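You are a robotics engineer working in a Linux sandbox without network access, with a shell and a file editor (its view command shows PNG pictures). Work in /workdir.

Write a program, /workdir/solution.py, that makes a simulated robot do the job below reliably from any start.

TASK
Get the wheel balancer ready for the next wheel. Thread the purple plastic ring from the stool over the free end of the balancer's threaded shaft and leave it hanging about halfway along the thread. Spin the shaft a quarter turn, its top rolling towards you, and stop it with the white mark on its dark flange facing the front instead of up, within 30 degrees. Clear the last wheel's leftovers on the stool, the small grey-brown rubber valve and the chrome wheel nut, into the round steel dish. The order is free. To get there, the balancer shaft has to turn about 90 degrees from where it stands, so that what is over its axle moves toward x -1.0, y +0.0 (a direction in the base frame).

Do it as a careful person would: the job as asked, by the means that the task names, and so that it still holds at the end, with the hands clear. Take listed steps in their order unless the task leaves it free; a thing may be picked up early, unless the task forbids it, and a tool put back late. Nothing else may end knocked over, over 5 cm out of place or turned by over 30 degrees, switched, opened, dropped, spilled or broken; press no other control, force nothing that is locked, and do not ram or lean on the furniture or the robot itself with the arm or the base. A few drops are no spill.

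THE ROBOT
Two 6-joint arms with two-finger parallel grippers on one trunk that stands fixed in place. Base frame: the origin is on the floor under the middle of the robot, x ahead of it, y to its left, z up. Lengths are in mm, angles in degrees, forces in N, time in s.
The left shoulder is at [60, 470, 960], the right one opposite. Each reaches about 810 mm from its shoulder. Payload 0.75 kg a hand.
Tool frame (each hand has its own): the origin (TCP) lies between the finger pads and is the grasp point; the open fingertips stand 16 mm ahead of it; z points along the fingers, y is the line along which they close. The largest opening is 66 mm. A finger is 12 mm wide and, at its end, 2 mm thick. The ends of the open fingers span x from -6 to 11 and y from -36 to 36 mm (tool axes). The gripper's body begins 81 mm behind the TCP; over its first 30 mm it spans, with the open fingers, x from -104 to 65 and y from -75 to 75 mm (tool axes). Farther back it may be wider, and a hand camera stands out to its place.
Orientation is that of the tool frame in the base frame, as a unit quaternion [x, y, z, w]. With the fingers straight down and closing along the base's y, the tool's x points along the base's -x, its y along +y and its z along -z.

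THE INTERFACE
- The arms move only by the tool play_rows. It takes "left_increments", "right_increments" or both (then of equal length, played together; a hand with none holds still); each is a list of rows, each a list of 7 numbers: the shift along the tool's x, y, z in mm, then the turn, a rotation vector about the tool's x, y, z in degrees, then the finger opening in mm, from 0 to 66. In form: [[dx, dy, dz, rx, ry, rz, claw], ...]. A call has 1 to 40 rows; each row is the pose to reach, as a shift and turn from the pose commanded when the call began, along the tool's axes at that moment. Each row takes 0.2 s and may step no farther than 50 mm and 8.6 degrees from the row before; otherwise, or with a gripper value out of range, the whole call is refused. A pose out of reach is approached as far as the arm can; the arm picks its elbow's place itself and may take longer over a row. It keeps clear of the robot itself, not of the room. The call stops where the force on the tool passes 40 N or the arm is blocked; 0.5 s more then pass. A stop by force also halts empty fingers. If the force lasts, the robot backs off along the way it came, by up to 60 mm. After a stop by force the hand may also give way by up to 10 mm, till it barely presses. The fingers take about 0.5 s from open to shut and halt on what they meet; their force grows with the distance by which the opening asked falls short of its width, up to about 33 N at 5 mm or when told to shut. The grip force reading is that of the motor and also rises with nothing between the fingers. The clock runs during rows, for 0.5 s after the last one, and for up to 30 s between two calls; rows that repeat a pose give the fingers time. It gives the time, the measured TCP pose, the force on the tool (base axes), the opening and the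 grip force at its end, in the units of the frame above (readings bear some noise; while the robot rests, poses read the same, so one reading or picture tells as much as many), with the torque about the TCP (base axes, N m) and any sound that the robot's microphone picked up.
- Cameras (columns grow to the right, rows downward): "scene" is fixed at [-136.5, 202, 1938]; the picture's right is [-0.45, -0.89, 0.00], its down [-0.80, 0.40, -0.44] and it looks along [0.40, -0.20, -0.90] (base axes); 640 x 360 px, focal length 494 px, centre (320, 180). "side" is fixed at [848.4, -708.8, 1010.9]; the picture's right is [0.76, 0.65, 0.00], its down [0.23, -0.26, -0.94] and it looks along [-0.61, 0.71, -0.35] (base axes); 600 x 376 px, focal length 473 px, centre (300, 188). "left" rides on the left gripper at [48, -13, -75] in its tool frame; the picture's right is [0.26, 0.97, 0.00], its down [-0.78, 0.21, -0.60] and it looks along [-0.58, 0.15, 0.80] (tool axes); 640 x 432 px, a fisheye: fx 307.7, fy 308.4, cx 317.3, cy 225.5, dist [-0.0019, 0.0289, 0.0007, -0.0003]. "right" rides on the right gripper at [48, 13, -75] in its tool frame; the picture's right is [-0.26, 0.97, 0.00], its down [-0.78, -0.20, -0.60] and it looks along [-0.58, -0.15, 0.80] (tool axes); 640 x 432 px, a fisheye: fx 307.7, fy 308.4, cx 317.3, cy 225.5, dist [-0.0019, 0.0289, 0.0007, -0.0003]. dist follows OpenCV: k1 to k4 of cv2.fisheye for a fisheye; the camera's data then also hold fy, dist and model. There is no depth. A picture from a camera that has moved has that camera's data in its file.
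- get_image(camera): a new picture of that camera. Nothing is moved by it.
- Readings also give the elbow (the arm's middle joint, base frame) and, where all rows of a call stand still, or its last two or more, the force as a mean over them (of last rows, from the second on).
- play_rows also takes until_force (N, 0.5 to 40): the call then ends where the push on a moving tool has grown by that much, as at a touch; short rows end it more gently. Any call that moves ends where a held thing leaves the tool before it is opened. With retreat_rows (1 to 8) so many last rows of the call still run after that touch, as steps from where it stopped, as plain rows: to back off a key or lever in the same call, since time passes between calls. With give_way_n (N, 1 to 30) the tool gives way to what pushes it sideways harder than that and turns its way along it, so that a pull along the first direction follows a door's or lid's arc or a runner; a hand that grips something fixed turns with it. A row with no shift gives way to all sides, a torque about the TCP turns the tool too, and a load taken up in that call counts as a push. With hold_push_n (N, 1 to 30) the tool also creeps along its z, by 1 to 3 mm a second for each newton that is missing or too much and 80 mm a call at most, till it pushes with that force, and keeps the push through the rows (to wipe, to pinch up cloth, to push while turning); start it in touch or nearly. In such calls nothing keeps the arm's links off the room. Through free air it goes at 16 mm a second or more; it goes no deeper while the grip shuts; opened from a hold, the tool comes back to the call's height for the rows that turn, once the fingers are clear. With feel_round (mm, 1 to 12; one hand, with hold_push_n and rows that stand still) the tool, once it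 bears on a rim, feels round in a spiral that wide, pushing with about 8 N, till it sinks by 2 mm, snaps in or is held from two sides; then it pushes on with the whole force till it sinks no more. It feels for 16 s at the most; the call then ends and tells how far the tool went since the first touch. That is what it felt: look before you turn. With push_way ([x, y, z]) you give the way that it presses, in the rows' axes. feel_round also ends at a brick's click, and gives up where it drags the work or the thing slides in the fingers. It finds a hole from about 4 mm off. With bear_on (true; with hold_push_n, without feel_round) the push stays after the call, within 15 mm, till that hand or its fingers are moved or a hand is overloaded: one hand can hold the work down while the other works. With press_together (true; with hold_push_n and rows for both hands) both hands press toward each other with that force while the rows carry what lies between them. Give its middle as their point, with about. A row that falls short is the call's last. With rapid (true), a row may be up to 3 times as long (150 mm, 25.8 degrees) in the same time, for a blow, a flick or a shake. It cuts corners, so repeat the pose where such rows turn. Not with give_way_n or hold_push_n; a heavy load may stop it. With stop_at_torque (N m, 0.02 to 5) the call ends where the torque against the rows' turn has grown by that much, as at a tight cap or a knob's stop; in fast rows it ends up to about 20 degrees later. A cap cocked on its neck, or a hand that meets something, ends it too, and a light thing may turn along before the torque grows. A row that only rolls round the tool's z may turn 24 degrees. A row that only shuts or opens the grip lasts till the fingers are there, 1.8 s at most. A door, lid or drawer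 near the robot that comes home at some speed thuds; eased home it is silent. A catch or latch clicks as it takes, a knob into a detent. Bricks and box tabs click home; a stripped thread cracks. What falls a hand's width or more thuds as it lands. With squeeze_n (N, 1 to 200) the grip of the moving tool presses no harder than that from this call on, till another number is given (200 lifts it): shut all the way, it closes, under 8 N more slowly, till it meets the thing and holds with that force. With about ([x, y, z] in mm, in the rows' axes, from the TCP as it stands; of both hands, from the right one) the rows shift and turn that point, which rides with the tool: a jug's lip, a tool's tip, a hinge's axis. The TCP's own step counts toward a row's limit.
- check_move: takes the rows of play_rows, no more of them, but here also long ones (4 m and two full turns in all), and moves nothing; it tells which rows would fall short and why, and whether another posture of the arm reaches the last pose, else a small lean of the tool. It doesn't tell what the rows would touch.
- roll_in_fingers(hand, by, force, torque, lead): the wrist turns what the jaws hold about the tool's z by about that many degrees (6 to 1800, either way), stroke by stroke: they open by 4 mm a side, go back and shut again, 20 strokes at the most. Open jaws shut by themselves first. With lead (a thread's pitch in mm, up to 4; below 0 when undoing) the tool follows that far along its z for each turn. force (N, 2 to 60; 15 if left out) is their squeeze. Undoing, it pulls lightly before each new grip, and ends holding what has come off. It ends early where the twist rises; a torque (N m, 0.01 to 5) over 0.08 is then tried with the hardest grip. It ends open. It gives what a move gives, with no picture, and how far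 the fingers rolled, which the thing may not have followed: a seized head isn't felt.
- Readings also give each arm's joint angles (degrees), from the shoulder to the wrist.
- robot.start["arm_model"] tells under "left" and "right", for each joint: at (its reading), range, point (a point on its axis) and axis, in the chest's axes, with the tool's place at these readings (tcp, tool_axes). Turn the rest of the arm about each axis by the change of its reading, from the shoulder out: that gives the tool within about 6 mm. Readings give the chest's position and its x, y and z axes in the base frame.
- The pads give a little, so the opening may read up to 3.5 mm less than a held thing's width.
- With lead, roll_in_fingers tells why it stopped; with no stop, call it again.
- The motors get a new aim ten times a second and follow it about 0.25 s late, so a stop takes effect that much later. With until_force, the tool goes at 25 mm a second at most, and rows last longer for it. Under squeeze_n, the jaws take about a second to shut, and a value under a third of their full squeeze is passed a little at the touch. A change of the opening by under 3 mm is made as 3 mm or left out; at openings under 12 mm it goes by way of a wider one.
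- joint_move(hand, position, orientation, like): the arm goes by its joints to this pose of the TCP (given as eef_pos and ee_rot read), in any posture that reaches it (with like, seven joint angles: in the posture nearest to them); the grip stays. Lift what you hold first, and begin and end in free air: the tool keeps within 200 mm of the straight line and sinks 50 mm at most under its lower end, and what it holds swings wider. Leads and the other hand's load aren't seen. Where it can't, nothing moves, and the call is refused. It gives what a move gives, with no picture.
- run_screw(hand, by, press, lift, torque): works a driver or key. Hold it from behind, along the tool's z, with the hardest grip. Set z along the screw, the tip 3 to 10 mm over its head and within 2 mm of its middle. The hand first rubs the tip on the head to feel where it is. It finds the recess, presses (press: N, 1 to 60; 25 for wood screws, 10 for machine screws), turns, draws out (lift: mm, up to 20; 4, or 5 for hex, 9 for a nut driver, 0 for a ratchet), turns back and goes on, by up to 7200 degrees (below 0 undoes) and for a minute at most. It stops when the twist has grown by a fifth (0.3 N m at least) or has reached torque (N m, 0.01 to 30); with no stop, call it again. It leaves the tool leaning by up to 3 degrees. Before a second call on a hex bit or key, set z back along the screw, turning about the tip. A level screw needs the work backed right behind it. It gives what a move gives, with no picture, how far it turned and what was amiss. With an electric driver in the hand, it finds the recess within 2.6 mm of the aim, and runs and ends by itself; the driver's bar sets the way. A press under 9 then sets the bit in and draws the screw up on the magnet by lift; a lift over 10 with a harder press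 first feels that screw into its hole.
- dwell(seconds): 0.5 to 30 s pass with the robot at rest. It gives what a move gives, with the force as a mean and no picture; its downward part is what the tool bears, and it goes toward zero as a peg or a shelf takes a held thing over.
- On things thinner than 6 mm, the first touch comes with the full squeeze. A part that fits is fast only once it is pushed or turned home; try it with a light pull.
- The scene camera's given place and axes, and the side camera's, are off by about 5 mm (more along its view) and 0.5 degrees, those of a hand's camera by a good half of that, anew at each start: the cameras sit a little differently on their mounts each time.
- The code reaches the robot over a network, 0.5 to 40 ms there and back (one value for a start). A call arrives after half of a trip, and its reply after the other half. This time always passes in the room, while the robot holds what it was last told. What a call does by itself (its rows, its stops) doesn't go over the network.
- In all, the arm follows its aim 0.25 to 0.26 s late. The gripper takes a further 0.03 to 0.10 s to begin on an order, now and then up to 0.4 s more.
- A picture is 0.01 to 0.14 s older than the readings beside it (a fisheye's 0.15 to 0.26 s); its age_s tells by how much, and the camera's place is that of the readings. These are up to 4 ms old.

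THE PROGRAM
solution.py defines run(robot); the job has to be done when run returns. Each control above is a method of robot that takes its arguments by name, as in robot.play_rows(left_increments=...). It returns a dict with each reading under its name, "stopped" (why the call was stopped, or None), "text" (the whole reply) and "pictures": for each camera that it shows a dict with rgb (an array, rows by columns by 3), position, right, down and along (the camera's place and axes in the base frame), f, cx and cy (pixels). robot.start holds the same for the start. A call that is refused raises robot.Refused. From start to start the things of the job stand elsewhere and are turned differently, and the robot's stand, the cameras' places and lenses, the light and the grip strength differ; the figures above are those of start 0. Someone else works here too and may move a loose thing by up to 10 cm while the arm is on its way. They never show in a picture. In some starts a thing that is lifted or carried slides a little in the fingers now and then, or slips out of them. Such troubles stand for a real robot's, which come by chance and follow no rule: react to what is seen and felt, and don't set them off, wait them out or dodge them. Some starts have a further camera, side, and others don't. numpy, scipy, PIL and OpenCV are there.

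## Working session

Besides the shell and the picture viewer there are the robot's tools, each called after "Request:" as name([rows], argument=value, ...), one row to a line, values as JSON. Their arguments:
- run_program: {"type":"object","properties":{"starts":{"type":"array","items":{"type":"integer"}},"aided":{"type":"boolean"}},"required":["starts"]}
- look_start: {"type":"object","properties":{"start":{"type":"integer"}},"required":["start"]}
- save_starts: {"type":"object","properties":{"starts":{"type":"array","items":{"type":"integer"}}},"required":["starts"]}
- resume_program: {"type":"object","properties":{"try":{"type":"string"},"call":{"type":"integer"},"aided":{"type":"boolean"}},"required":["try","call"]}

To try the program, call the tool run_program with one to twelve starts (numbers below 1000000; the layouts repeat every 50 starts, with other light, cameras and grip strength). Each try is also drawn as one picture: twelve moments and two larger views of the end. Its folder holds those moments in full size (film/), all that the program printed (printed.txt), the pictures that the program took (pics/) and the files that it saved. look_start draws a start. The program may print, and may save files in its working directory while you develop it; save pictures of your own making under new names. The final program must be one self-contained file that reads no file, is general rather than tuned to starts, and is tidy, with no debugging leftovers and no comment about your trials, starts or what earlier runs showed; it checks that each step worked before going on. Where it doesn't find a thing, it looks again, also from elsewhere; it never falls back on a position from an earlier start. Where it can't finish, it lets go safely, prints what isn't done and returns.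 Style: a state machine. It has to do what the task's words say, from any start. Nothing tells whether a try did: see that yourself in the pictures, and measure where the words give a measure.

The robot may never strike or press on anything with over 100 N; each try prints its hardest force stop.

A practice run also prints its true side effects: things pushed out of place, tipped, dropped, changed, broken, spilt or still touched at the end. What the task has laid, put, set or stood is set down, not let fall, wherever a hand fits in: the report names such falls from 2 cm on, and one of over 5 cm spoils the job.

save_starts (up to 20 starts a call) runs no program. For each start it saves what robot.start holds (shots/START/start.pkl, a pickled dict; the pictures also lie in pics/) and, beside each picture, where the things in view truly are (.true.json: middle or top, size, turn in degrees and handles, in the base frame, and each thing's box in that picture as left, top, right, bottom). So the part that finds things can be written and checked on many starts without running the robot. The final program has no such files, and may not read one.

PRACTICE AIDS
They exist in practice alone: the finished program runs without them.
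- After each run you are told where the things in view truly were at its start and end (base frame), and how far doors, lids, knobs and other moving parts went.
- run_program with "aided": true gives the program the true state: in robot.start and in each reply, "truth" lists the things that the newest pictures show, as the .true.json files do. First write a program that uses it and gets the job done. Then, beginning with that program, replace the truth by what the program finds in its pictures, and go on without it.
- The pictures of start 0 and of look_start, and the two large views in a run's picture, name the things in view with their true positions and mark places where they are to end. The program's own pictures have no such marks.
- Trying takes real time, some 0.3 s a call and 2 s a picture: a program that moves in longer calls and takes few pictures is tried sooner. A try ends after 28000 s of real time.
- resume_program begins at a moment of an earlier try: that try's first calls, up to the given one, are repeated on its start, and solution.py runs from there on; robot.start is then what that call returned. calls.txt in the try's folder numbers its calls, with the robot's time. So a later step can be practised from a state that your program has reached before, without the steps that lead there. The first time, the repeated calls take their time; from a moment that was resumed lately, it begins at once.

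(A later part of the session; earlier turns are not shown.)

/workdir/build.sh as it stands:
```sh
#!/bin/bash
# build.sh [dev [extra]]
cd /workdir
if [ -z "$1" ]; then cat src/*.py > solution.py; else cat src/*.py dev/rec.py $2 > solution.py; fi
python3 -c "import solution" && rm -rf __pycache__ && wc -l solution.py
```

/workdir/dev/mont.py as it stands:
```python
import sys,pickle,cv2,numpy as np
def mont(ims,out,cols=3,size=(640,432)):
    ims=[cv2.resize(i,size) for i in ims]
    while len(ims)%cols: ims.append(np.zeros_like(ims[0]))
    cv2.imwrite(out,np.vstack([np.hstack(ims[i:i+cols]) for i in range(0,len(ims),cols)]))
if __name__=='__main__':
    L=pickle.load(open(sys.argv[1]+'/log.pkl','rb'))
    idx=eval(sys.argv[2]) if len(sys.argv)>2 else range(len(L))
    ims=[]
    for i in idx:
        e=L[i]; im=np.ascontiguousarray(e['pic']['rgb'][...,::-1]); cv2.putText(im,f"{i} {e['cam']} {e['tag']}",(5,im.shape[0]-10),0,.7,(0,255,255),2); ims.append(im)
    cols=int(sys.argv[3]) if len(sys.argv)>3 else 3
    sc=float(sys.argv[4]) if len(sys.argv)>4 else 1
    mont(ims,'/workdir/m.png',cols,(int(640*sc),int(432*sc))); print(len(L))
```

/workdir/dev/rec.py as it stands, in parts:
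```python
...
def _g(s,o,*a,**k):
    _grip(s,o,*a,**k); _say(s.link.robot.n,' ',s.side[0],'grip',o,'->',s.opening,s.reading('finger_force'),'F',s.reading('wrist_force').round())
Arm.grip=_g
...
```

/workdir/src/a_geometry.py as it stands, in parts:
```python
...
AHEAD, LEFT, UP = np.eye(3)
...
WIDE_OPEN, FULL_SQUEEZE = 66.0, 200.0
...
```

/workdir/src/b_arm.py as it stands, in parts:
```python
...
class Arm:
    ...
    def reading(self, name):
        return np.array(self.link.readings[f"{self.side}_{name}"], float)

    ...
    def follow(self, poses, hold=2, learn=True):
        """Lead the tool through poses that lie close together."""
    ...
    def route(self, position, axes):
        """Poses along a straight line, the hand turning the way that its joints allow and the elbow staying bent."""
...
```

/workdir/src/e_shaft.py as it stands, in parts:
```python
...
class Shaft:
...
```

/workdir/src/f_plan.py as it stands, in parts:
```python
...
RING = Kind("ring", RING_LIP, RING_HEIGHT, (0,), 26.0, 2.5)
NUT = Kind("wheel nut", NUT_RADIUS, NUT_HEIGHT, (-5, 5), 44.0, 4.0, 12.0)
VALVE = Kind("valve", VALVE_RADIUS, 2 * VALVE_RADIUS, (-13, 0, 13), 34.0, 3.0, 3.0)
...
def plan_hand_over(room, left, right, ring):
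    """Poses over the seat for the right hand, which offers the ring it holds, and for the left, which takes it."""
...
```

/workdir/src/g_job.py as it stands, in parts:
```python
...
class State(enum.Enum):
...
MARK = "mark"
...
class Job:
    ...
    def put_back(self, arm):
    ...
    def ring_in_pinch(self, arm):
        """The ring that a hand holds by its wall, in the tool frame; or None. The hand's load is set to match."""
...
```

```bash
cd /workdir && grep -n -B32 -A10 "LOOK right offer_ring" runs/025_start111/log.txt | cut -c1-220 | head -80
```

```text
25-24   l at [414.8 276.3 841.8] err [-2.4  0.3 -3.2] F [ -0.  -0. -10.] w 66.0 j [ 28.  20. 106.   1.  52.  29.]
26-25   l grip 66.0 -> 66.0 0.1 F [  0.   1. -10.]
27-28 LOOK left gauge_shaft mark  {}
28-      find_shaft Shaft(middle=([460.8, 132.8, 698.8]), axis=([-0.,  1., -0.]))  0.1s
29-      find_flange Flange(along=136.0, mark=96.52959330370123)  0.0s
30-      find_hanging_ring None  0.0s
31-29   r grip 66.0 -> 66.0 0.0 F [-4. -1. -2.]
32-30 LOOK right survey_stool ring  {}
33-33 LOOK right survey_stool ring  {}
34-      find_stool [ 458.8 -225.   635. ]  0.0s
35-      find_dish [ 458.4 -196.6  635. ]  0.1s
36-      find_ring Ring(centre=([ 351.5, -185.5,  639.4]), normal=([-0., -0.,  1.]), quality=(1.0)) tool [-28.   27.1 343.6] n [  9.    4.2 -56.1] 0.4s
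37-      find_valve Sighting(centre=([ 535.2, -312.2,  635. ]), score=0.48945504426956177, axis=([0.1, 1. , 0. ]))  0.9s
38-      find_standing_nut Sighting(centre=([ 377.6, -346.5,  635. ]), score=0.7834506034851074, axis=None)  0.1s
39-      find_valve Sighting(centre=([ 442.8, -212.4,  649. ]), score=0.022465303540229797, axis=([-1. , -0.2,  0. ]))  0.8s
40-      find_standing_nut Sighting(centre=([ 502. , -196.3,  649. ]), score=0.052045345306396484, axis=None)  0.0s
41-      plan_grasp [ 361.6 -215.6  653.5] y [-14.8  55.1   0. ] z [  0.   0. -57.] 0.1s
42-34   r grip 26.0 -> 26.0 0.2 F [16.  8.  2.]
43-36   r at [ 359.1 -217.3  730.9] err [-2.5 -1.7 -2.6] F [-8. -8.  8.] w 26.0 j [ 40.  34. 110.   0.  37.  25.]
44-37 LOOK right pick ring 80.0 {}
45-      find_ring Ring(centre=([ 346.1, -195.5,  640.7]), normal=([-0., -0.,  1.]), quality=(1.0)) tool [ 5.9 24.9 90.2] n [  1.2  -1.6 -57. ] 0.4s
46-      find_dish [ 453.1 -203.   636.2]  0.1s
47-      plan_grasp [ 356.2 -225.6  654.7] y [-14.8  55.1   0. ] z [  0.   0. -57.] 0.1s
48-38   r at [ 352.9 -228.8  673.7] err [-3.3 -3.2 -1.5] F [-2. -0.  7.] w 26.0 j [ 40.  42. 111.  -0.  27.  25.]
49-39 LOOK right pick ring 20.5 {}
50-      find_ring Ring(centre=([ 344.7, -197.2,  640.6]), normal=([-0., -0.,  1.]), quality=(0.9076923076923077)) tool [-0.3 32.9 32.9] n [  1.5  -1.4 -57. ] 0.5s
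51-      plan_grasp [ 354.8 -227.3  654.6] y [-14.8  55.1   0. ] z [  0.   0. -57.] 0.1s
52-40   r at [ 357.2 -227.2  654.7] err [2.4 0.1 0.1] F [-4. -3.  8.] w 26.0 j [ 39.  46. 109.  -0.  24.  25.]
53-41   r grip 0 -> 0.0 30.4 F [-3. -3.  7.]
54-42   r at [ 351.1 -229.7  659.1] err [-3.7 -2.4 -7.5] F [  9.   6. -15.] w 0.0 j [ 40.  45. 111.   0.  25.  25.]
55-      plan_lift [ 354.8 -227.3  720.6]  0.0s
56-43   r at [ 351.8 -228.9  713.9] err [-3.  -1.6 -6.7] F [ 10.   9. -13.] w 0.0 j [ 40.  36. 112.   0.  33.  25.]
57:44 LOOK right offer_ring ring  {}
58-      find_ring Ring(centre=([ 347.4, -199.5,  701. ]), normal=([-0. ,  0.1,  1. ]), quality=(0.9302509682367041)) tool [-3.4 29.7 12.5] n [  1.    3.7 -56.9] 0.5s
59-      plan_hand_over ((([ 448.8, -136.9,  759.6]), ([[-1. ,  0. , -0. ],       [-0. ,  0.7,  0.7],       [ 0. ,  0.7, -0.7]])), (([454. , -76.9, 796.1]), ([[-1. ,  0. ,  0. ],       [ 0. ,  0.6, -0.8],       [ 0. , -0
60-45 ['heard: thud, thud']
61-45   r at [ 448.3 -138.5  757.8] err [-0.5 -1.6 -1.8] F [-8. -4.  8.] w 0.0 j [ 26.  43.  98.  70.  42. -30.]
62:46 LOOK right offer_ring ring  {}
63-      find_ring None  0.0s
64-47   l at [346.6 243.4 841.7] err [ 1.  -1.4  0.1] F [ 9. -9. -9.] w 66.0 j [ 50.   8. 133. -55.  27.  96.]
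65-48   l at [345.7 241.  851.3] err [-0.9 -2.4  1.3] F [  0.   3. -11.] w 66.0 j [ 50.   7. 133. -53.  28.  93.]
66-50   r grip 20.0 -> 20.0 0.0 F [-4. -2.  7.]
67-51   r at [ 447.4 -154.9  770.3] err [-2.6 -0.4 -6.4] F [ 13.   8. -12.] w 20.0 j [ 25.  41. 100.  68.  43. -30.]
68-52   r at [ 446.4 -158.2  799.3] err [-1.  -3.3 -5.7] F [ 11.   7. -10.] w 20.0 j [ 24.  36. 101.  64.  44. -24.]
69-54   r grip 66.0 -> 65.8 0.0 F [15.  5. -2.]
70-57 LOOK right survey_stool ring  {}
71-      find_stool [ 467.4 -236.8  635. ]  0.0s
72-      find_dish [ 464.6 -203.6  635. ]  0.1s
```

```bash
cd /workdir && for s in 122 129 131; do echo "=== $s"; python3 - <<EOF
L=open('runs/025_start$s/log.txt').read().split('\n')
import re
for i,l in enumerate(L):
    m=re.search(r'err \[([^\]]*)\]',l)
    if m and ' r at' in l and sum(float(x)**2 for x in m.group(1).split())>160 and any('set_down' in x for x in L[max(0,i-5):i]):
        print('\n'.join(x[:190] for x in L[i-18:i+10])); break
EOF
done
```

```text
=== 122
143 LOOK right pick wheel nut 40.0 {}
      find_standing_nut Sighting(centre=([ 447.8, -299. ,  635. ]), score=0.9336438179016113, axis=None)  0.1s
      plan_grasp [ 449.2 -297.6  655. ] y [-40.3  40.3   0. ] z [  0.   0. -57.] 0.1s
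144   r at [ 449.4 -297.7  655.8] err [ 0.2 -0.1  0.8] F [-10.  -5.   8.] w 44.4 j [ 24.  49.  99.  -0.  32. -21.]
145   r grip 0 -> 18.2 21.0 F [-11.  -5.   7.]
146   r at [ 451.4 -296.3  669.6] err [2.2 1.3 2.6] F [ 10.   4. -12.] w 18.4 j [ 24.  47.  99.  -0.  33. -21.]
      plan_lift [ 423.9 -253.7  721. ]  0.0s
147   r at [ 426.3 -252.6  723.7] err [2.4 1.1 2.7] F [ 11.   6. -12.] w 18.2 j [ 31.  39. 102.   0.  38. -14.]
      plan_set_down [ 459.2 -163.8  672.7] y [-54.4 -14.3  -9.4] z [  8.    6.4 -56.1] 0.3s
148   r at [ 459.2 -163.8  721.5] err [ 0.   0.  -1.2] F [-11.  -8.   5.] w 18.2 j [ 37.  45.  90.   0.  35. -68.]
149 LOOK right set_down wheel nut  {}
      find_dish [ 479.6 -180.4  635. ]  0.1s
      plan_set_down [ 478.4 -159.   672.7] y [-54.4 -14.3  -9.4] z [  8.    6.4 -56.1] 0.0s
150   r at [ 478.3 -158.6  722.3] err [-0.1  0.4 -0.4] F [-13.  -9.   4.] w 18.2 j [ 37.  48.  84.   0.  38. -69.]
151 LOOK right set_down wheel nut  {}
      find_dish [ 479.6 -182.8  635. ]  0.1s
      plan_set_down [ 478.4 -161.4  672.7] y [-54.4 -14.3  -9.4] z [  8.    6.4 -56.1] 0.0s
152   r at [ 477.5 -161.8  720.7] err [-0.9 -0.4 -1.6] F [ 14.  11. -10.] w 18.2 j [ 36.  48.  85.   0.  38. -69.]
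153   r at [ 483.4 -158.6  685.4] err [ 5.   2.8 12.7] F [-13.  -8.  20.] w 18.2 j [ 36.  53.  82.   1.  33. -69.]
154   l at [294.7 312.9 853.6] err [ 0.9 -0.9  3.6] F [10. -7. -6.] w 66.0 j [ 49.  -8. 151. -61.  24. 101.]
155   l at [294.3 312.8 854. ] err [-0.4 -0.1  0.4] F [10. -6. -8.] w 66.0 j [ 49.  -8. 151. -61.  25. 101.]
      plan_set_down [396.7 -94.3 657. ] y [-55.1 -14.8   0. ] z [  0.   0. -57.] 0.2s
157   r at [ 483.7 -157.3  719.2] err [-1.3  0.1 -1.8] F [ 13.   9. -10.] w 18.2 j [ 36.  48.  84.   1.  36. -69.]
158   r at [394.3 -97.5 714.6] err [-2.4 -3.2 -6.4] F [-12. -14.   5.] w 18.2 j [ 48.  51.  78.  -0.  51. -57.]
159   r at [397.4 -92.1 657.8] err [0.7 2.2 0.8] F [-10. -12.  11.] w 18.2 j [ 48.  59.  74.  -0.  47. -57.]
160   r grip 38.2 -> 38.2 0.1 F [-10. -11.   8.]
161   r at [396.5 -92.4 680.2] err [-0.4  0.1 -0.5] F [ 12.  13. -10.] w 38.2 j [ 48.  56.  76.  -0.  49. -57.]
162   r at [394.7 -92.8 804.1] err [-1.8 -0.4 -0.9] F [ 1.  1. -8.] w 38.2 j [ 48.  41.  77.  -0.  62. -57.]
=== 129
      find_standing_nut Sighting(centre=([ 547.3, -358.2,  635. ]), score=1.2157015800476074, axis=None)  0.1s
      find_dish None  0.1s
      plan_grasp [ 549.3 -357.7  655. ] y [-14.8  55.1   0. ] z [  0.   0. -57.] 0.1s
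128   r at [ 549.6 -357.9  693.8] err [ 0.3 -0.2 -1.2] F [-14.  -3.   7.] w 44.1 j [13. 53. 78. -0. 49. -2.]
129 LOOK right pick wheel nut 40.0 {}
      find_standing_nut Sighting(centre=([ 547. , -360.6,  635. ]), score=1.1808900833129883, axis=None)  0.1s
      plan_grasp [ 548.9 -360.1  655. ] y [-14.8  55.1   0. ] z [  0.   0. -57.] 0.1s
130   r at [ 548.9 -361.4  655.9] err [ 0.  -1.3  0.9] F [-13.  -3.   8.] w 44.1 j [13. 58. 76. -0. 45. -2.]
131   r grip 0 -> 18.1 33.4 F [-14.  -2.   7.]
132   r at [ 549.4 -361.4  666. ] err [ 0.5 -1.3 -1. ] F [ 15.   4. -12.] w 18.1 j [13. 57. 77. -0. 46. -2.]
      plan_lift [ 503.5 -302.2  721. ]  0.0s
133   r at [ 504.1 -301.2  721.5] err [0.6 1.  0.5] F [ 13.   5. -11.] w 18.1 j [21. 46. 88. -0. 46.  6.]
      plan_set_down [ 526.9 -228.2  671.1] y [-32.7  46.7  -0.1] z [  0.4   0.2 -57. ] 0.2s
134   r at [ 526.7 -228.2  719.2] err [-0.2  0.  -1.9] F [-15.  -9.   5.] w 18.1 j [27. 54. 71. -0. 54. -7.]
135 LOOK right set_down wheel nut  {}
      find_dish [ 524.2 -226.   635. ]  0.1s
      plan_set_down [ 513.7 -231.8  671.1] y [-32.7  46.7  -0.1] z [  0.4   0.2 -57. ] 0.0s
136   r at [ 512.4 -232.9  717. ] err [-1.3 -1.1 -2.2] F [17.  8. -9.] w 18.1 j [28. 52. 76. -0. 52. -7.]
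137   r at [ 525.7 -228.8  684.9] err [12.   3.  13.8] F [-5. -6. 16.] w 17.8 j [27. 57. 73. -0. 48. -8.]
138   l at [343.4 253.2 852. ] err [ 0.7 -1.   4.6] F [ 9. -8. -8.] w 65.7 j [ 50.   5. 135. -55.  27.  95.]
139   l at [343.2 253.3 852.2] err [-0.2  0.1  0.2] F [ 8. -8. -8.] w 65.7 j [ 50.   5. 135. -55.  28.  95.]
      plan_set_down [ 457.8 -283.6  657. ] y [-32.7  46.7   0. ] z [  0.   0. -57.] 0.2s
141   r at [ 522.3 -227.3  719.5] err [-3.1  0.3 -1.5] F [ 16.   8. -10.] w 17.8 j [28. 52. 74. -0. 51. -8.]
142   r at [ 460. -283.  724.] err [2.2 0.6 3. ] F [  8.   6. -10.] w 17.8 j [ 25.  41.  98.  -0.  41. -10.]
143   r at [ 456.2 -284.8  655.1] err [-1.6 -1.2 -1.9] F [-10.  -6.  12.] w 17.8 j [ 25.  51.  95.  -0.  35. -10.]
144   r grip 37.8 -> 37.8 0.0 F [-4. -2.  7.]
145   r at [ 456.1 -284.8  678.3] err [-0.6  0.2  0.5] F [ 10.   5. -10.] w 37.8 j [ 25.  47.  96.   0.  37. -10.]
146   r at [ 455.1 -285.9  805.9] err [-1.  -1.1  0.9] F [ -2.  -0. -10.] w 37.8 j [ 25.  30.  98.   0.  52. -10.]
=== 131
121 LOOK right pick wheel nut 40.0 {}
      find_standing_nut Sighting(centre=([ 435.2, -278.2,  635. ]), score=1.088426113128662, axis=None)  0.1s
      plan_grasp [ 436.9 -277.2  655. ] y [-28.5  49.4   0. ] z [  0.   0. -57.] 0.1s
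122   r at [ 437.2 -276.8  655.1] err [0.3 0.4 0.1] F [-10.  -5.   9.] w 44.4 j [27. 49. 99.  0. 31. -3.]
123   r grip 0 -> 18.0 32.6 F [-11.  -6.   7.]
124   r at [ 436.1 -276.9  666.8] err [-0.8  0.3 -0.2] F [ 11.   5. -13.] w 18.0 j [ 27.  47. 100.   0.  32.  -3.]
      plan_lift [ 441.1 -237.1  721. ]  0.0s
125   r at [ 442.  -237.7  721.4] err [ 0.9 -0.6  0.4] F [ -1.  -2. -10.] w 18.0 j [31. 42. 96. -0. 42.  1.]
      plan_set_down [ 489.9 -112.9  673. ] y [-28.7  49.2   1.7] z [  8.    6.6 -56.1] 0.2s
126   r at [ 488.1 -114.   720.9] err [-1.8 -1.1 -2.1] F [-14. -11.   6.] w 18.0 j [40. 53. 72. -0. 45.  9.]
127 LOOK right set_down wheel nut  {}
      find_dish [ 498.3 -127.5  635. ]  0.1s
      plan_set_down [ 511.5 -120.1  673. ] y [-28.7  49.2   1.7] z [  8.    6.6 -56.1] 0.0s
128   r at [ 511.7 -118.2  721.5] err [ 0.2  1.9 -1.5] F [-17. -12.   5.] w 18.0 j [38. 56. 66.  0. 48.  7.]
129 LOOK right set_down wheel nut  {}
      find_dish [ 492.3 -133.5  635. ]  0.1s
      plan_set_down [ 505.5 -126.1  673. ] y [-28.7  49.2   1.7] z [  8.    6.6 -56.1] 0.0s
130   r at [ 502.1 -127.7  714.4] err [-3.4 -1.6 -7.1] F [ 17.  14. -10.] w 18.0 j [38. 55. 70.  1. 46.  7.]
131   r at [ 512.2 -121.4  686.4] err [ 6.7  4.7 13.4] F [-9. -8. 13.] w 18.0 j [37. 60. 67.  1. 42.  7.]
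132   l at [345.2 305.1 852.1] err [0.6 0.  3.7] F [11. -6. -8.] w 65.8 j [ 41.  -0. 143. -59.  21.  92.]
133   l at [344.5 305.  852.2] err [-0.7 -0.1  0.1] F [10. -5. -8.] w 65.8 j [ 41.  -1. 143. -59.  21.  93.]
      plan_set_down [ 410.6 -176.9  657. ] y [-28.5  49.4   0. ] z [  0.   0. -57.] 0.2s
135   r at [ 508.7 -125.8  715. ] err [-0.8 -3.3 -6. ] F [ 16.  12. -11.] w 18.0 j [37. 55. 69.  1. 45.  7.]
136   r at [ 414.  -175.9  721.9] err [3.4 1.  0.9] F [ 13.  10. -10.] w 18.0 j [40. 43. 93.  0. 43.  9.]
137   r at [ 404.6 -180.9  654.6] err [-6.  -4.  -2.4] F [-9. -9. 12.] w 18.0 j [40. 52. 91. -0. 37. 10.]
138   r grip 38.0 -> 37.9 0.1 F [-8. -7.  7.]
139   r at [ 405.6 -179.6  679.1] err [1.1 1.3 1.1] F [ 11.   8. -11.] w 37.9 j [40. 49. 92. -0. 39. 10.]
140   r at [ 405.2 -179.5  806.5] err [-0.4  0.1  1.5] F [ 2.  1. -9.] w 37.9 j [40. 32. 94. -0. 54. 10.]
```

```bash
cd /workdir && for r in runs/02[045]_*/ runs/019_*/; do python3 - "$r" <<'EOF'
import sys,re
L=open(sys.argv[1]+'log.txt').read().split('\n')
o=[]
for i,l in enumerate(L):
    if 'LOOK right offer_ring' in l:
        m=re.search(r'quality=\(([\d.]{3,4}).*(tool .*\]) ',L[i+1]); 
        if not o:
            g=[x for x in L[max(0,i-6):i] if 'grip 0' in x]; o.append(g[-1].split('->')[1].split('F')[0] if g else '')
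        o.append(m.group(2)+' q'+m.group(1) if m else 'None')
print(sys.argv[1][5:],' | '.join(o))
EOF
done; python3 dev/ds.py '025_start111,024_start111' 'offer_ring' 2 1
```

```text
020_start100/  3.6 32.8  | tool [ 3.5 32.9 12.9] n [ -2.3   0.  -57. ] q0.97 | tool [ 3.6 32.8 12.6] n [ -1.9  -1.2 -57. ] q0.76
020_start81/  1.9 29.2  | tool [13.9 30.6 12.8] n [ -2.5   0.3 -56.9] q0.94 | tool [13.9 30.6 12.3] n [ -2.8  -0.9 -56.9] q0.72
020_start84/  0.0 21.5  | tool [ 5.8 30.4 15.1] n [ -0.8  -0.  -57. ] q0.93 | tool [ 5.6 30.2 19.8] n [  0.9   0.5 -57. ] q0.73
020_start87/  0.0 29.0  | tool [-5.8 30.4 13.9] n [  0.2   1.3 -57. ] q0.96 | tool [-4.2 28.4  6.3] n [  0.1   6.4 -56.6] q0.70
020_start92/  0.0 20.4  | tool [-0.9 29.8 11.6] n [ -2.6   3.  -56.9] q0.94 | tool [-1.6 30.1 13.1] n [ -0.7   1.1 -57. ] q0.78
020_start93/  0.0 32.2  | tool [-3.9 29.9 10.8] n [ -0.9   4.9 -56.8] q0.85 | tool [ 0.6 25.9 -7.5] n [  1.4  17.9 -54.1] q0.68
020_start94/  0.2 23.1  | tool [14.8 30.2 15.3] n [  1.1  -0.3 -57. ] q0.94 | tool [14.8 30.5 16.9] n [  7.7   0.8 -56.5] q0.84
020_start95/  0.0 30.1  | tool [-2.1 30.3 12.7] n [  0.2   1.4 -57. ] q0.91 | tool [-0.5 27.7  6.2] n [ -1.7   6.  -56.7] q0.54
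020_start96/  0.0 32.9  | tool [13.5 30.8 12.5] n [ -1.5  -0.7 -57. ] q0.92 | tool [13.6 30.8 12.7] n [ -1.1  -1.8 -57. ] q0.65
020_start97/  0.0 30.2  | tool [ 9.4 29.9 13.2] n [  1.    0.1 -57. ] q0.92 | tool [ 9.1 29.9 13.3] n [  2.  -1. -57.] q0.70
020_start98/  0.0 32.3  | tool [-1.6 30.3 13.3] n [ -2.1   1.7 -56.9] q0.93 | tool [ 1.6 26.4 -1.7] n [ -3.6  12.7 -55.5] q0.77
020_start99/  0.0 32.6  | tool [ 1.2 30.6 17.3] n [ -2.1   1.1 -57. ] q0.95 | tool [ 1.8 29.4 12.1] n [ -0.1   5.5 -56.7] q0.72
024_start101/  0.0 32.2  | tool [ 3.4 30.1 14.1] n [ -1.3   0.3 -57. ] q0.98 | tool [ 3.4 30.3 13.9] n [ -0.4  -1.3 -57. ] q0.82
024_start102/  0.0 31.9  | tool [-3.5 30.3 12.6] n [  0.8   1.5 -57. ] q0.97 | tool [-2.2 28.7  6.9] n [ -0.3   7.2 -56.5] q0.81
024_start103/  0.0 27.5  | tool [ 6.9 30.6 14.9] n [ -0.4  -0.  -57. ] q0.96 | tool [ 6.8 30.7 14.3] n [  0.5  -0.1 -57. ] q0.85
024_start104/  0.0 31.2  | tool [-4.3 28.8  5.3] n [  2.5   6.9 -56.5] q0.86 | tool [-5.7 30.4 15.2] n [ -0.5   1.4 -57. ] q0.8
024_start105/  0.0 32.0  | tool [-3.  29.8 11. ] n [ -3.    3.5 -56.8] q0.93 | tool [-2.6 29.3  8.6] n [ -1.5   5.2 -56.7] q0.71
024_start106/  2.6 28.0  | tool [ 9.5 33.  12.9] n [  0.9   0.8 -57. ] q0.94 | tool [10.1 32.8 11.9] n [  1.4   0.6 -57. ] q0.81
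024_start107/  0.0 28.7  | tool [-6.9 30.3 14.9] n [ -0.7   1.5 -57. ] q0.96 | tool [-2.8 26.4  2.2] n [ -2.6  10.  -56.1] q0.52
024_start108/  0.0 32.4  | tool [ 8.7 30.7 13. ] n [ -1.3   0.2 -57. ] q0.96 | tool [ 8.7 30.8 12.4] n [ -0.1  -0.8 -57. ] q0.75
024_start109/  0.0 20.0  | tool [12.3 30.6 11.5] n [ -1.7   1.3 -57. ] q0.98 | tool [12.6 29.8  6.7] n [ -1.    6.5 -56.6] q0.65
024_start110/  0.0 25.8  | tool [-1.8 30.7 14. ] n [  1.2   1.5 -57. ] q0.95 | tool [-0.5 29.6  8.8] n [  1.2   5.5 -56.7] q0.81
024_start111/  0.0 30.7  | tool [12.6 29.9 14.4] n [  0.4  -0.2 -57. ] q0.90 | tool [12.8 30.2 15.1] n [ -0.3   0.1 -57. ] q0.74
024_start120/  0.0 32.1  | tool [ 1.1 30.  12.7] n [  0.6   1.2 -57. ] q0.95 | tool [ 1.2 30.3 13.3] n [  1.6   0.  -57. ] q0.83
025_start111/  0.0 30.4  | tool [-3.4 29.7 12.5] n [  1.    3.7 -56.9] q0.93 | None
025_start121/  3.2 32.9  | tool [ 2.3 33.3 12.8] n [  0.8  -0.3 -57. ] q0.94 | tool [ 2.3 33.1 13. ] n [  2.7  -0.5 -56.9] q0.71
025_start122/  0.0 20.9  | tool [-5.6 30.1 13.5] n [  3.3   1.8 -56.9] q0.96 | tool [-5.5 30.5 12.8] n [  3.8   1.6 -56.9] q0.69
025_start123/  3.4 33.3  | tool [ 4.6 32.9  9.1] n [ -3.2   3.5 -56.8] q0.86 | tool [ 4.1 33.7 12.2] n [ -3.8  -2.5 -56.8] q0.83
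025_start124/  0.0 31.6  | tool [10.5 30.4 14.2] n [ -1.4   0.4 -57. ] q0.98 | tool [10.2 30.3 13.9] n [ -0.3  -0.3 -57. ] q0.88
025_start125/  3.3 31.9  | tool [ 7.2 33.  12.3] n [ -1.6  -0.7 -57. ] q0.95 | tool [ 7.4 32.8 11.2] n [  0.   -0.2 -57. ] q0.80
025_start126/  0.0 31.7  | tool [-5.9 30.1 11.5] n [ -0.3   1.7 -57. ] q0.94 | tool [-0.5 25.7 -4.2] n [ -1.9  15.6 -54.8] q0.75
025_start127/  0.0 27.5  | tool [ 0.1 30.2 12.4] n [ -1.2   0.3 -57. ] q0.96 | tool [ 0.8 29.   7.5] n [ -2.3   5.1 -56.7] q0.72
025_start128/  0.0 32.5  | tool [-6.  30.7 14.4] n [  1.4   0.6 -57. ] q0.96 | tool [-3.9 28.4  5.7] n [  1.3   6.8 -56.6] q0.73
025_start129/  0.0 32.5  | tool [14.4 30.6 14.8] n [ -0.6   0.8 -57. ] q0.94 | tool [13.9 30.5 15.3] n [ -0.7  -0.4 -57. ] q0.81
025_start130/  0.0 33.1  | tool [14.9 30.2 14. ] n [ -4.1  -1.5 -56.8] q0.90 | tool [14.8 30.5 13.9] n [ -3.6  -1.7 -56.9] q0.71
025_start131/  3.6 33.7  | tool [ 5.6 32.7  8.8] n [ -1.7   3.5 -56.9] q0.9 | tool [ 5.1 33.4 12. ] n [  1.1  -1.5 -57. ] q0.75
019_start80/  0.0 32.6  | tool [ 9.2 29.9 18.9] n [  1.6   1.1 -57. ] q0.94 | tool [ 8.7 29.8 18.1] n [  3.1   0.7 -56.9] q0.77
019_start81/  3.4 29.9  | tool [ 4.8 33.  10.8] n [ -1.9   0.8 -57. ] q0.93 | tool [ 4.9 32.1  8.2] n [ -1.4   2.5 -56.9] q0.72
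019_start82/  0.0 32.1  | tool [ 1.5 30.7 13.7] n [ -0.3  -0.1 -57. ] q0.97 | tool [ 1.9 30.5 12.1] n [  1.6   0.7 -57. ] q0.76
019_start83/  2.2 33.2  | tool [-2.6 32.5 12.3] n [  0.7   0.8 -57. ] q0.90 | tool [ 0.  29.2 -0.1] n [ -0.5   9.5 -56.2] q0.78
019_start84/  0.0 21.5  | tool [ 6.8 30.3 14.5] n [ -0.6   0.1 -57. ] q0.95 | tool [ 6.9 30.3 14.1] n [ -0.2   0.5 -57. ] q0.73
019_start85/  3.6 20.5  | tool [ 3.9 32.7 11.9] n [ -3.5   2.  -56.9] q0.92 | tool [ 4.6 30.9  6.5] n [ -3.1   5.9 -56.6] q0.65
019_start86/  0.0 25.7  | tool [ 3.8 29.5 12.7] n [ -8.9   2.9 -56.2] q0.87 | tool [ 3.9 29.3 13.6] n [-10.2  -0.1 -56.1] q0.76
019_start87/ 
019_start88/  0.0 22.8  | tool [14.1 30.9 10.5] n [ -3.9   0.1 -56.9] q0.96 | tool [13.8 30.7 10.7] n [ -1.9  -0.2 -57. ] q0.73
019_start89/  0.0 26.6  | tool [ 6.5 30.5 14.3] n [ -0.8   0.7 -57. ] q0.81 | tool [ 6.5 30.5 13.9] n [ -0.1   0.5 -57. ] q0.69
019_start90/  0.0 29.0  | tool [-1.  29.5  7.8] n [ -0.6   5.9 -56.7] q0.82 | tool [-0.7 29.   6.9] n [ -0.9   5.8 -56.7] q0.68
019_start91/  0.0 26.7  | tool [-5.4 29.8 12.1] n [ -0.8   2.3 -56.9] q0.94 | tool [-1.2 25.6 -0.3] n [ -3.2  10.2 -56. ] q0.65
4
```

View /workdir/m.png

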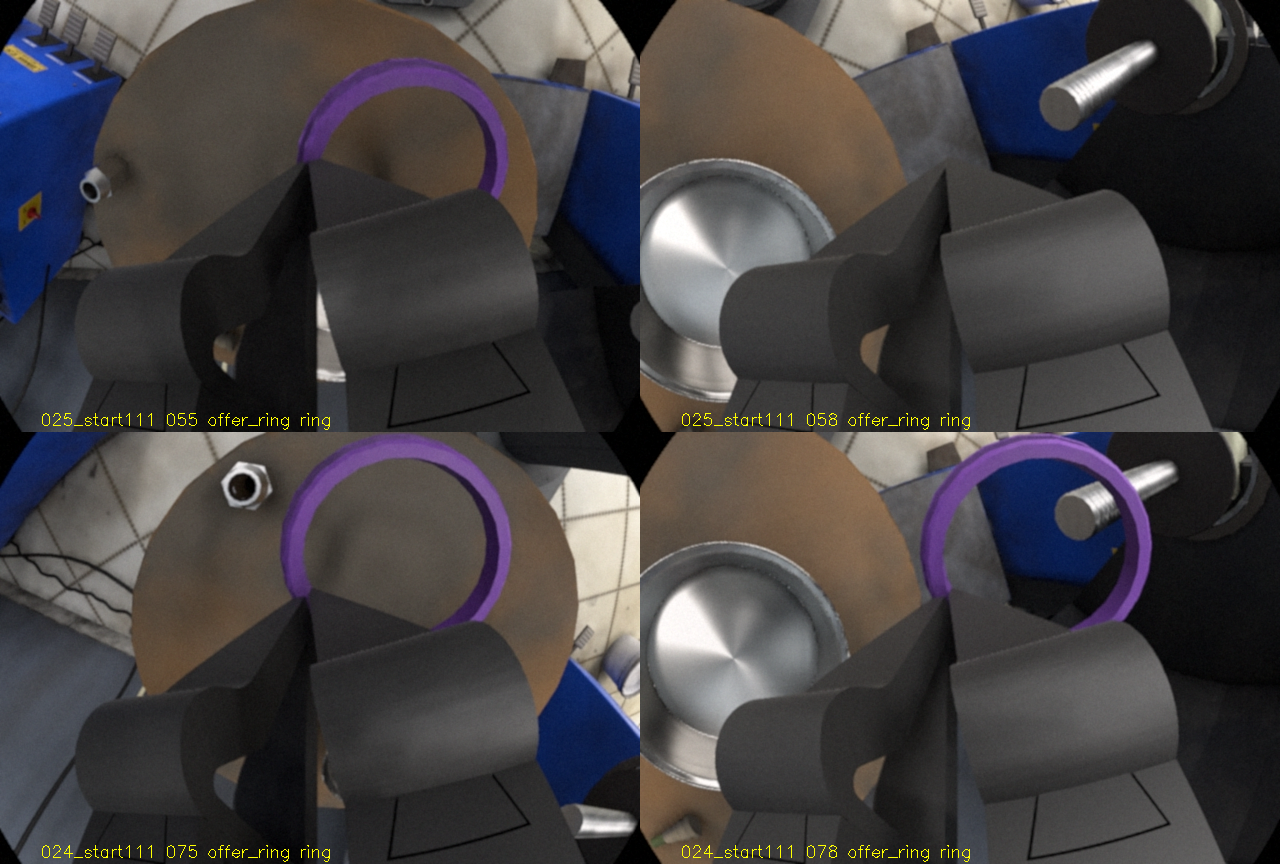

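```bash
cd /workdir && cat > dev/x_pinch.py <<'EOF'
VARIANTS=[(3.0,200),(0,8),(2.0,200),(0,14),(4.0,200),(1.0,200),(3.0,200),(0,4)]
def PREPARE(job):
    global ROUNDS_PER_GOAL
    ROUNDS_PER_GOAL=60
    job.rounds[VALVE]=job.rounds[NUT]=job.rounds[MARK]=99
    job.gauged=True; job.room.shaft=Shaft(np.array([450.,240,700]),LEFT)
    todo=list(VARIANTS); now=[None]
    grip=job.right.grip
    def g(o,s=FULL_SQUEEZE):
        if o==0:
            now[0]=todo.pop(0); grip(*now[0]); now.append((job.right.opening,float(job.right.reading('finger_force'))))
        else: grip(o,s)
    job.right.grip=g
    def show(r): return 'None' if r is None else f'{r.centre} {(r.normal*57)[:2]} w{job.right.opening}'
    def offer_ring():
        a=job.ring_in_pinch(job.right); b=None; sa=show(a)
        if a is not None:
            giving,_=plan_hand_over(job.room,job.left,job.right,a)
            job.right.follow(job.right.route(*giving)); b=job.ring_in_pinch(job.right)
        print(now[0],now[-1],sa,'|',show(b))
        if not todo: job.rounds[RING]=99
        if job.right.load is not None: job.put_back(job.right)
        else: grip(26)
        return State.CHOOSE
    job.offer_ring=offer_ring
EOF
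./build.sh dev dev/x_pinch.py
```

```text
1731 solution.py
```

Request:
run_program(starts=[11,26,9], aided=true)

```text
start 11: the program ran to its end; ended at 306 s after 183 calls; force stops 0; side effects: none; picture: runs/026_start11/film.png
truly, at the start (base frame, mm): purple hub ring middle [348.0, -201.0, 640.0], turned -92.0 degrees; balancer shaft thread top [470.0, 140.0, 718.0], turned 0.0 degrees; balancer shaft middle [470.0, 284.0, 700.0], turned to 0.0 degrees (shut 0.0, open 360.0); perished snap-in valve middle [523.0, -340.0, 644.0], turned -9.0 degrees; top dish top [454.0, -217.0, 649.0], turned -179.0 degrees; chrome wheel nut middle [364.0, -364.0, 650.0], turned -48.0 degrees; steel parts dish middle [454.0, -217.0, 660.0], turned -179.0 degrees; workshop stool middle [450.0, -250.0, 318.0], turned -90.0 degrees
truly, at the end (base frame, mm): purple hub ring middle [340.0, -229.0, 640.0], turned -61.0 degrees; balancer shaft thread top [470.0, 140.0, 718.0], turned 0.0 degrees; balancer shaft middle [470.0, 284.0, 700.0], turned to 0.0 degrees (shut 0.0, open 360.0); perished snap-in valve middle [523.0, -340.0, 644.0], turned -9.0 degrees; top dish top [454.0, -217.0, 649.0], turned -179.0 degrees; chrome wheel nut middle [364.0, -364.0, 650.0], turned -48.0 degrees; steel parts dish middle [454.0, -217.0, 660.0], turned -179.0 degrees; workshop stool middle [450.0, -250.0, 318.0], turned -90.0 degrees
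truly, parts that move: balancer shaft turns from 0 (shut) to 360 (open) degrees: 0 at the start, 0 to 0 on the way, 0 at the end
(3.0, 200) (2.0, 0.1) None | None
(0, 8) (0.2, 11.8) [ 8.5 30.5 14.3] [1.6 1.2] w0.2 | [ 9.3 30.5 12.6] [3.2 3.4] w0.2
(2.0, 200) (1.7, 0.1) None | None
(0, 14) (0.0, 32.0) [ 0.7 30.1 13.2] [1.5 2.7] w0.0 | [ 0.6 30.5 13.2] [3.3 1.4] w0.0
(4.0, 200) (4.3, 2.9) [ 3.9 32.   9.8] [0.6 5.2] w4.3 | [ 4.5 31.8  8.3] [0.2 5.8] w4.3
Setback in OFFER_RING: stopped in row 15 (right hand): the held thing left the tool; the commanded pose is now the measured one
(1.0, 200) (3.2, 33.3) [ 1.5 32.   7.9] [-0.4  3.6] w3.2 | [ 1.  33.  10.7] [3.  0.5] w3.2
(3.0, 200) (3.5, 4.3) [ 8.9 32.4 13.3] [ 1.4 -0.1] w3.5 | [ 9.  32.5 11.1] [2.9 2.5] w3.5
(0, 4) (0.0, 32.2) [ 7.8 30.  13.8] [1.7 0.5] w0.0 | [ 8.2 30.3 16.7] [5.6 2.5] w0.0
Not done: the white mark is not turned to the front.
Not done: the ring does not hang halfway along the thread.
Not done: the valve is not in the dish.
Not done: the wheel nut is not in the dish.

start 26: the program ran to its end; ended at 303 s after 180 calls; force stops 0; side effects: none; picture: runs/026_start26/film.png
truly, at the start (base frame, mm): purple hub ring middle [317.0, -178.0, 640.0], turned -1.0 degrees; balancer shaft thread top [420.0, 190.0, 718.0], turned 0.0 degrees; balancer shaft middle [420.0, 334.0, 700.0], turned to 0.0 degrees (shut 0.0, open 360.0); perished snap-in valve middle [350.0, -270.0, 644.0], turned 0.0 degrees; top dish top [447.0, -276.0, 649.0], turned 166.0 degrees; chrome wheel nut middle [301.0, -302.0, 650.0], turned 121.0 degrees; steel parts dish middle [447.0, -276.0, 660.0], turned 166.0 degrees; balancer hood middle [716.0, 301.0, 844.0], turned to 72.0 degrees (shut 0.0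, open 72.0)
truly, at the end (base frame, mm): purple hub ring middle [403.0, -113.0, 640.0], turned 60.0 degrees; balancer shaft thread top [420.0, 190.0, 718.0], turned 0.0 degrees; balancer shaft middle [420.0, 334.0, 700.0], turned to 0.0 degrees (shut 0.0, open 360.0); perished snap-in valve middle [350.0, -270.0, 644.0], turned 0.0 degrees; top dish top [447.0, -276.0, 649.0], turned 166.0 degrees; chrome wheel nut middle [301.0, -302.0, 650.0], turned 121.0 degrees; steel parts dish middle [447.0, -276.0, 660.0], turned 166.0 degrees; balancer hood middle [716.0, 301.0, 844.0], turned to 72.0 degrees (shut 0.0, open 72.0)
truly, parts that move: balancer shaft turns from 0 (shut) to 360 (open) degrees: 0 at the start, 0 to 0 on the way, 0 at the end; balancer hood turns from 0 (shut) to 72 (open) degrees: 72 at the start, 72 to 72 on the way, 72 at the end
(3.0, 200) (2.0, 0.2) None | None
(0, 8) (0.2, 12.2) [ 7.8 29.9 13.7] [-0.1  0.9] w0.2 | [ 7.7 30.  14. ] [0.8 0.5] w0.2
(2.0, 200) (1.9, 0.0) None | None
(0, 14) (0.0, 25.8) [ 5.3 29.9 15.2] [0.7 1.1] w0.0 | [ 5. 30. 15.] [1.9 0.6] w0.0
(4.0, 200) (3.5, 0.0) None | None
(1.0, 200) (0.0, 31.8) [-1.1 29.2 10. ] [-0.5  5.5] w0.0 | [ 0.3 27.5  1.4] [ 1.3 12.5] w0.0
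Setback in PICK: the ring is no longer where it was seen
(3.0, 200) (3.0, 0.1) None | None
(0, 4) (0.1, 13.7) [-2.3 27.5  7.5] [-3.9  6.4] w0.1 | [-1.4 27.8  3.4] [-2.  12.9] w0.1
Not done: the white mark is not turned to the front.
Not done: the ring does not hang halfway along the thread.
Not done: the valve is not in the dish.
Not done: the wheel nut is not in the dish.

start 9: the program ran to its end; ended at 291 s after 167 calls; force stops 0; side effects: none; picture: runs/026_start9/film.png
truly, at the start (base frame, mm): purple hub ring middle [308.0, -213.0, 640.0], turned -97.0 degrees; balancer shaft thread top [420.0, 140.0, 718.0], turned 0.0 degrees; balancer shaft middle [420.0, 284.0, 700.0], turned to 0.0 degrees (shut 0.0, open 360.0); perished snap-in valve middle [342.0, -348.0, 644.0], turned -124.0 degrees; top dish top [475.0, -211.0, 649.0], turned -64.0 degrees; chrome wheel nut middle [523.0, -335.0, 650.0], turned -167.0 degrees; steel parts dish middle [475.0, -211.0, 660.0], turned -64.0 degrees; workshop stool middle [400.0, -250.0, 318.0], turned -90.0 degrees; balancer hood middle [716.0, 251.0, 844.0], turned to 72.0 degrees (shut 0.0, open 72.0)
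truly, at the end (base frame, mm): purple hub ring middle [363.0, -182.0, 640.0], turned -120.0 degrees; balancer shaft thread top [420.0, 140.0, 718.0], turned 0.0 degrees; balancer shaft middle [420.0, 284.0, 700.0], turned to 0.0 degrees (shut 0.0, open 360.0); perished snap-in valve middle [342.0, -348.0, 644.0], turned -124.0 degrees; top dish top [475.0, -211.0, 649.0], turned -64.0 degrees; chrome wheel nut middle [523.0, -335.0, 650.0], turned -167.0 degrees; steel parts dish middle [475.0, -211.0, 660.0], turned -64.0 degrees; balancer hood middle [716.0, 251.0, 844.0], turned to 72.0 degrees (shut 0.0, open 72.0); workshop stool middle [400.0, -250.0, 318.0], turned -90.0 degrees; distance gauge arm middle [457.0, 592.0, 802.0], slid to -0.0 (shut 0.0, open 190.0)
truly, parts that move: balancer shaft turns from 0 (shut) to 360 (open) degrees: 0 at the start, 0 to 0 on the way, 0 at the end; balancer hood turns from 0 (shut) to 72 (open) degrees: 72 at the start, 72 to 72 on the way, 72 at the end; distance gauge arm slides from 0 (shut) to 190 (open) mm: -0 at the start, -0 to -0 on the way, -0 at the end
(3.0, 200) (2.0, 0.0) None | None
(0, 8) (0.6, 3.7) [ 2.1 30.1 12.4] [-2.2  2.1] w0.6 | [ 4.  27.6  2.5] [-3.   9.7] w0.6
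(2.0, 200) (2.0, 0.1) None | None
(0, 14) (0.0, 27.6) [ 7.5 30.2 12.3] [-1.5  0.6] w0.0 | [ 7.9 29.7  8. ] [-0.1  6. ] w0.0
(4.0, 200) (3.8, 0.1) None | None
(1.0, 200) (0.0, 27.4) [ 9.9 30.4 12.1] [-1.6  1.3] w0.0 | [ 9.9 30.4 11.6] [0.3 0.8] w0.0
(3.0, 200) (2.9, 0.1) None | None
(0, 4) (0.6, 3.5) [14.3 30.1 12.7] [-2.5  0.4] w0.6 | [14.2 30.  11.9] [-0.6  0.6] w0.6
Not done: the white mark is not turned to the front.
Not done: the ring does not hang halfway along the thread.
Not done: the valve is not in the dish.
Not done: the wheel nut is not in the dish.
```

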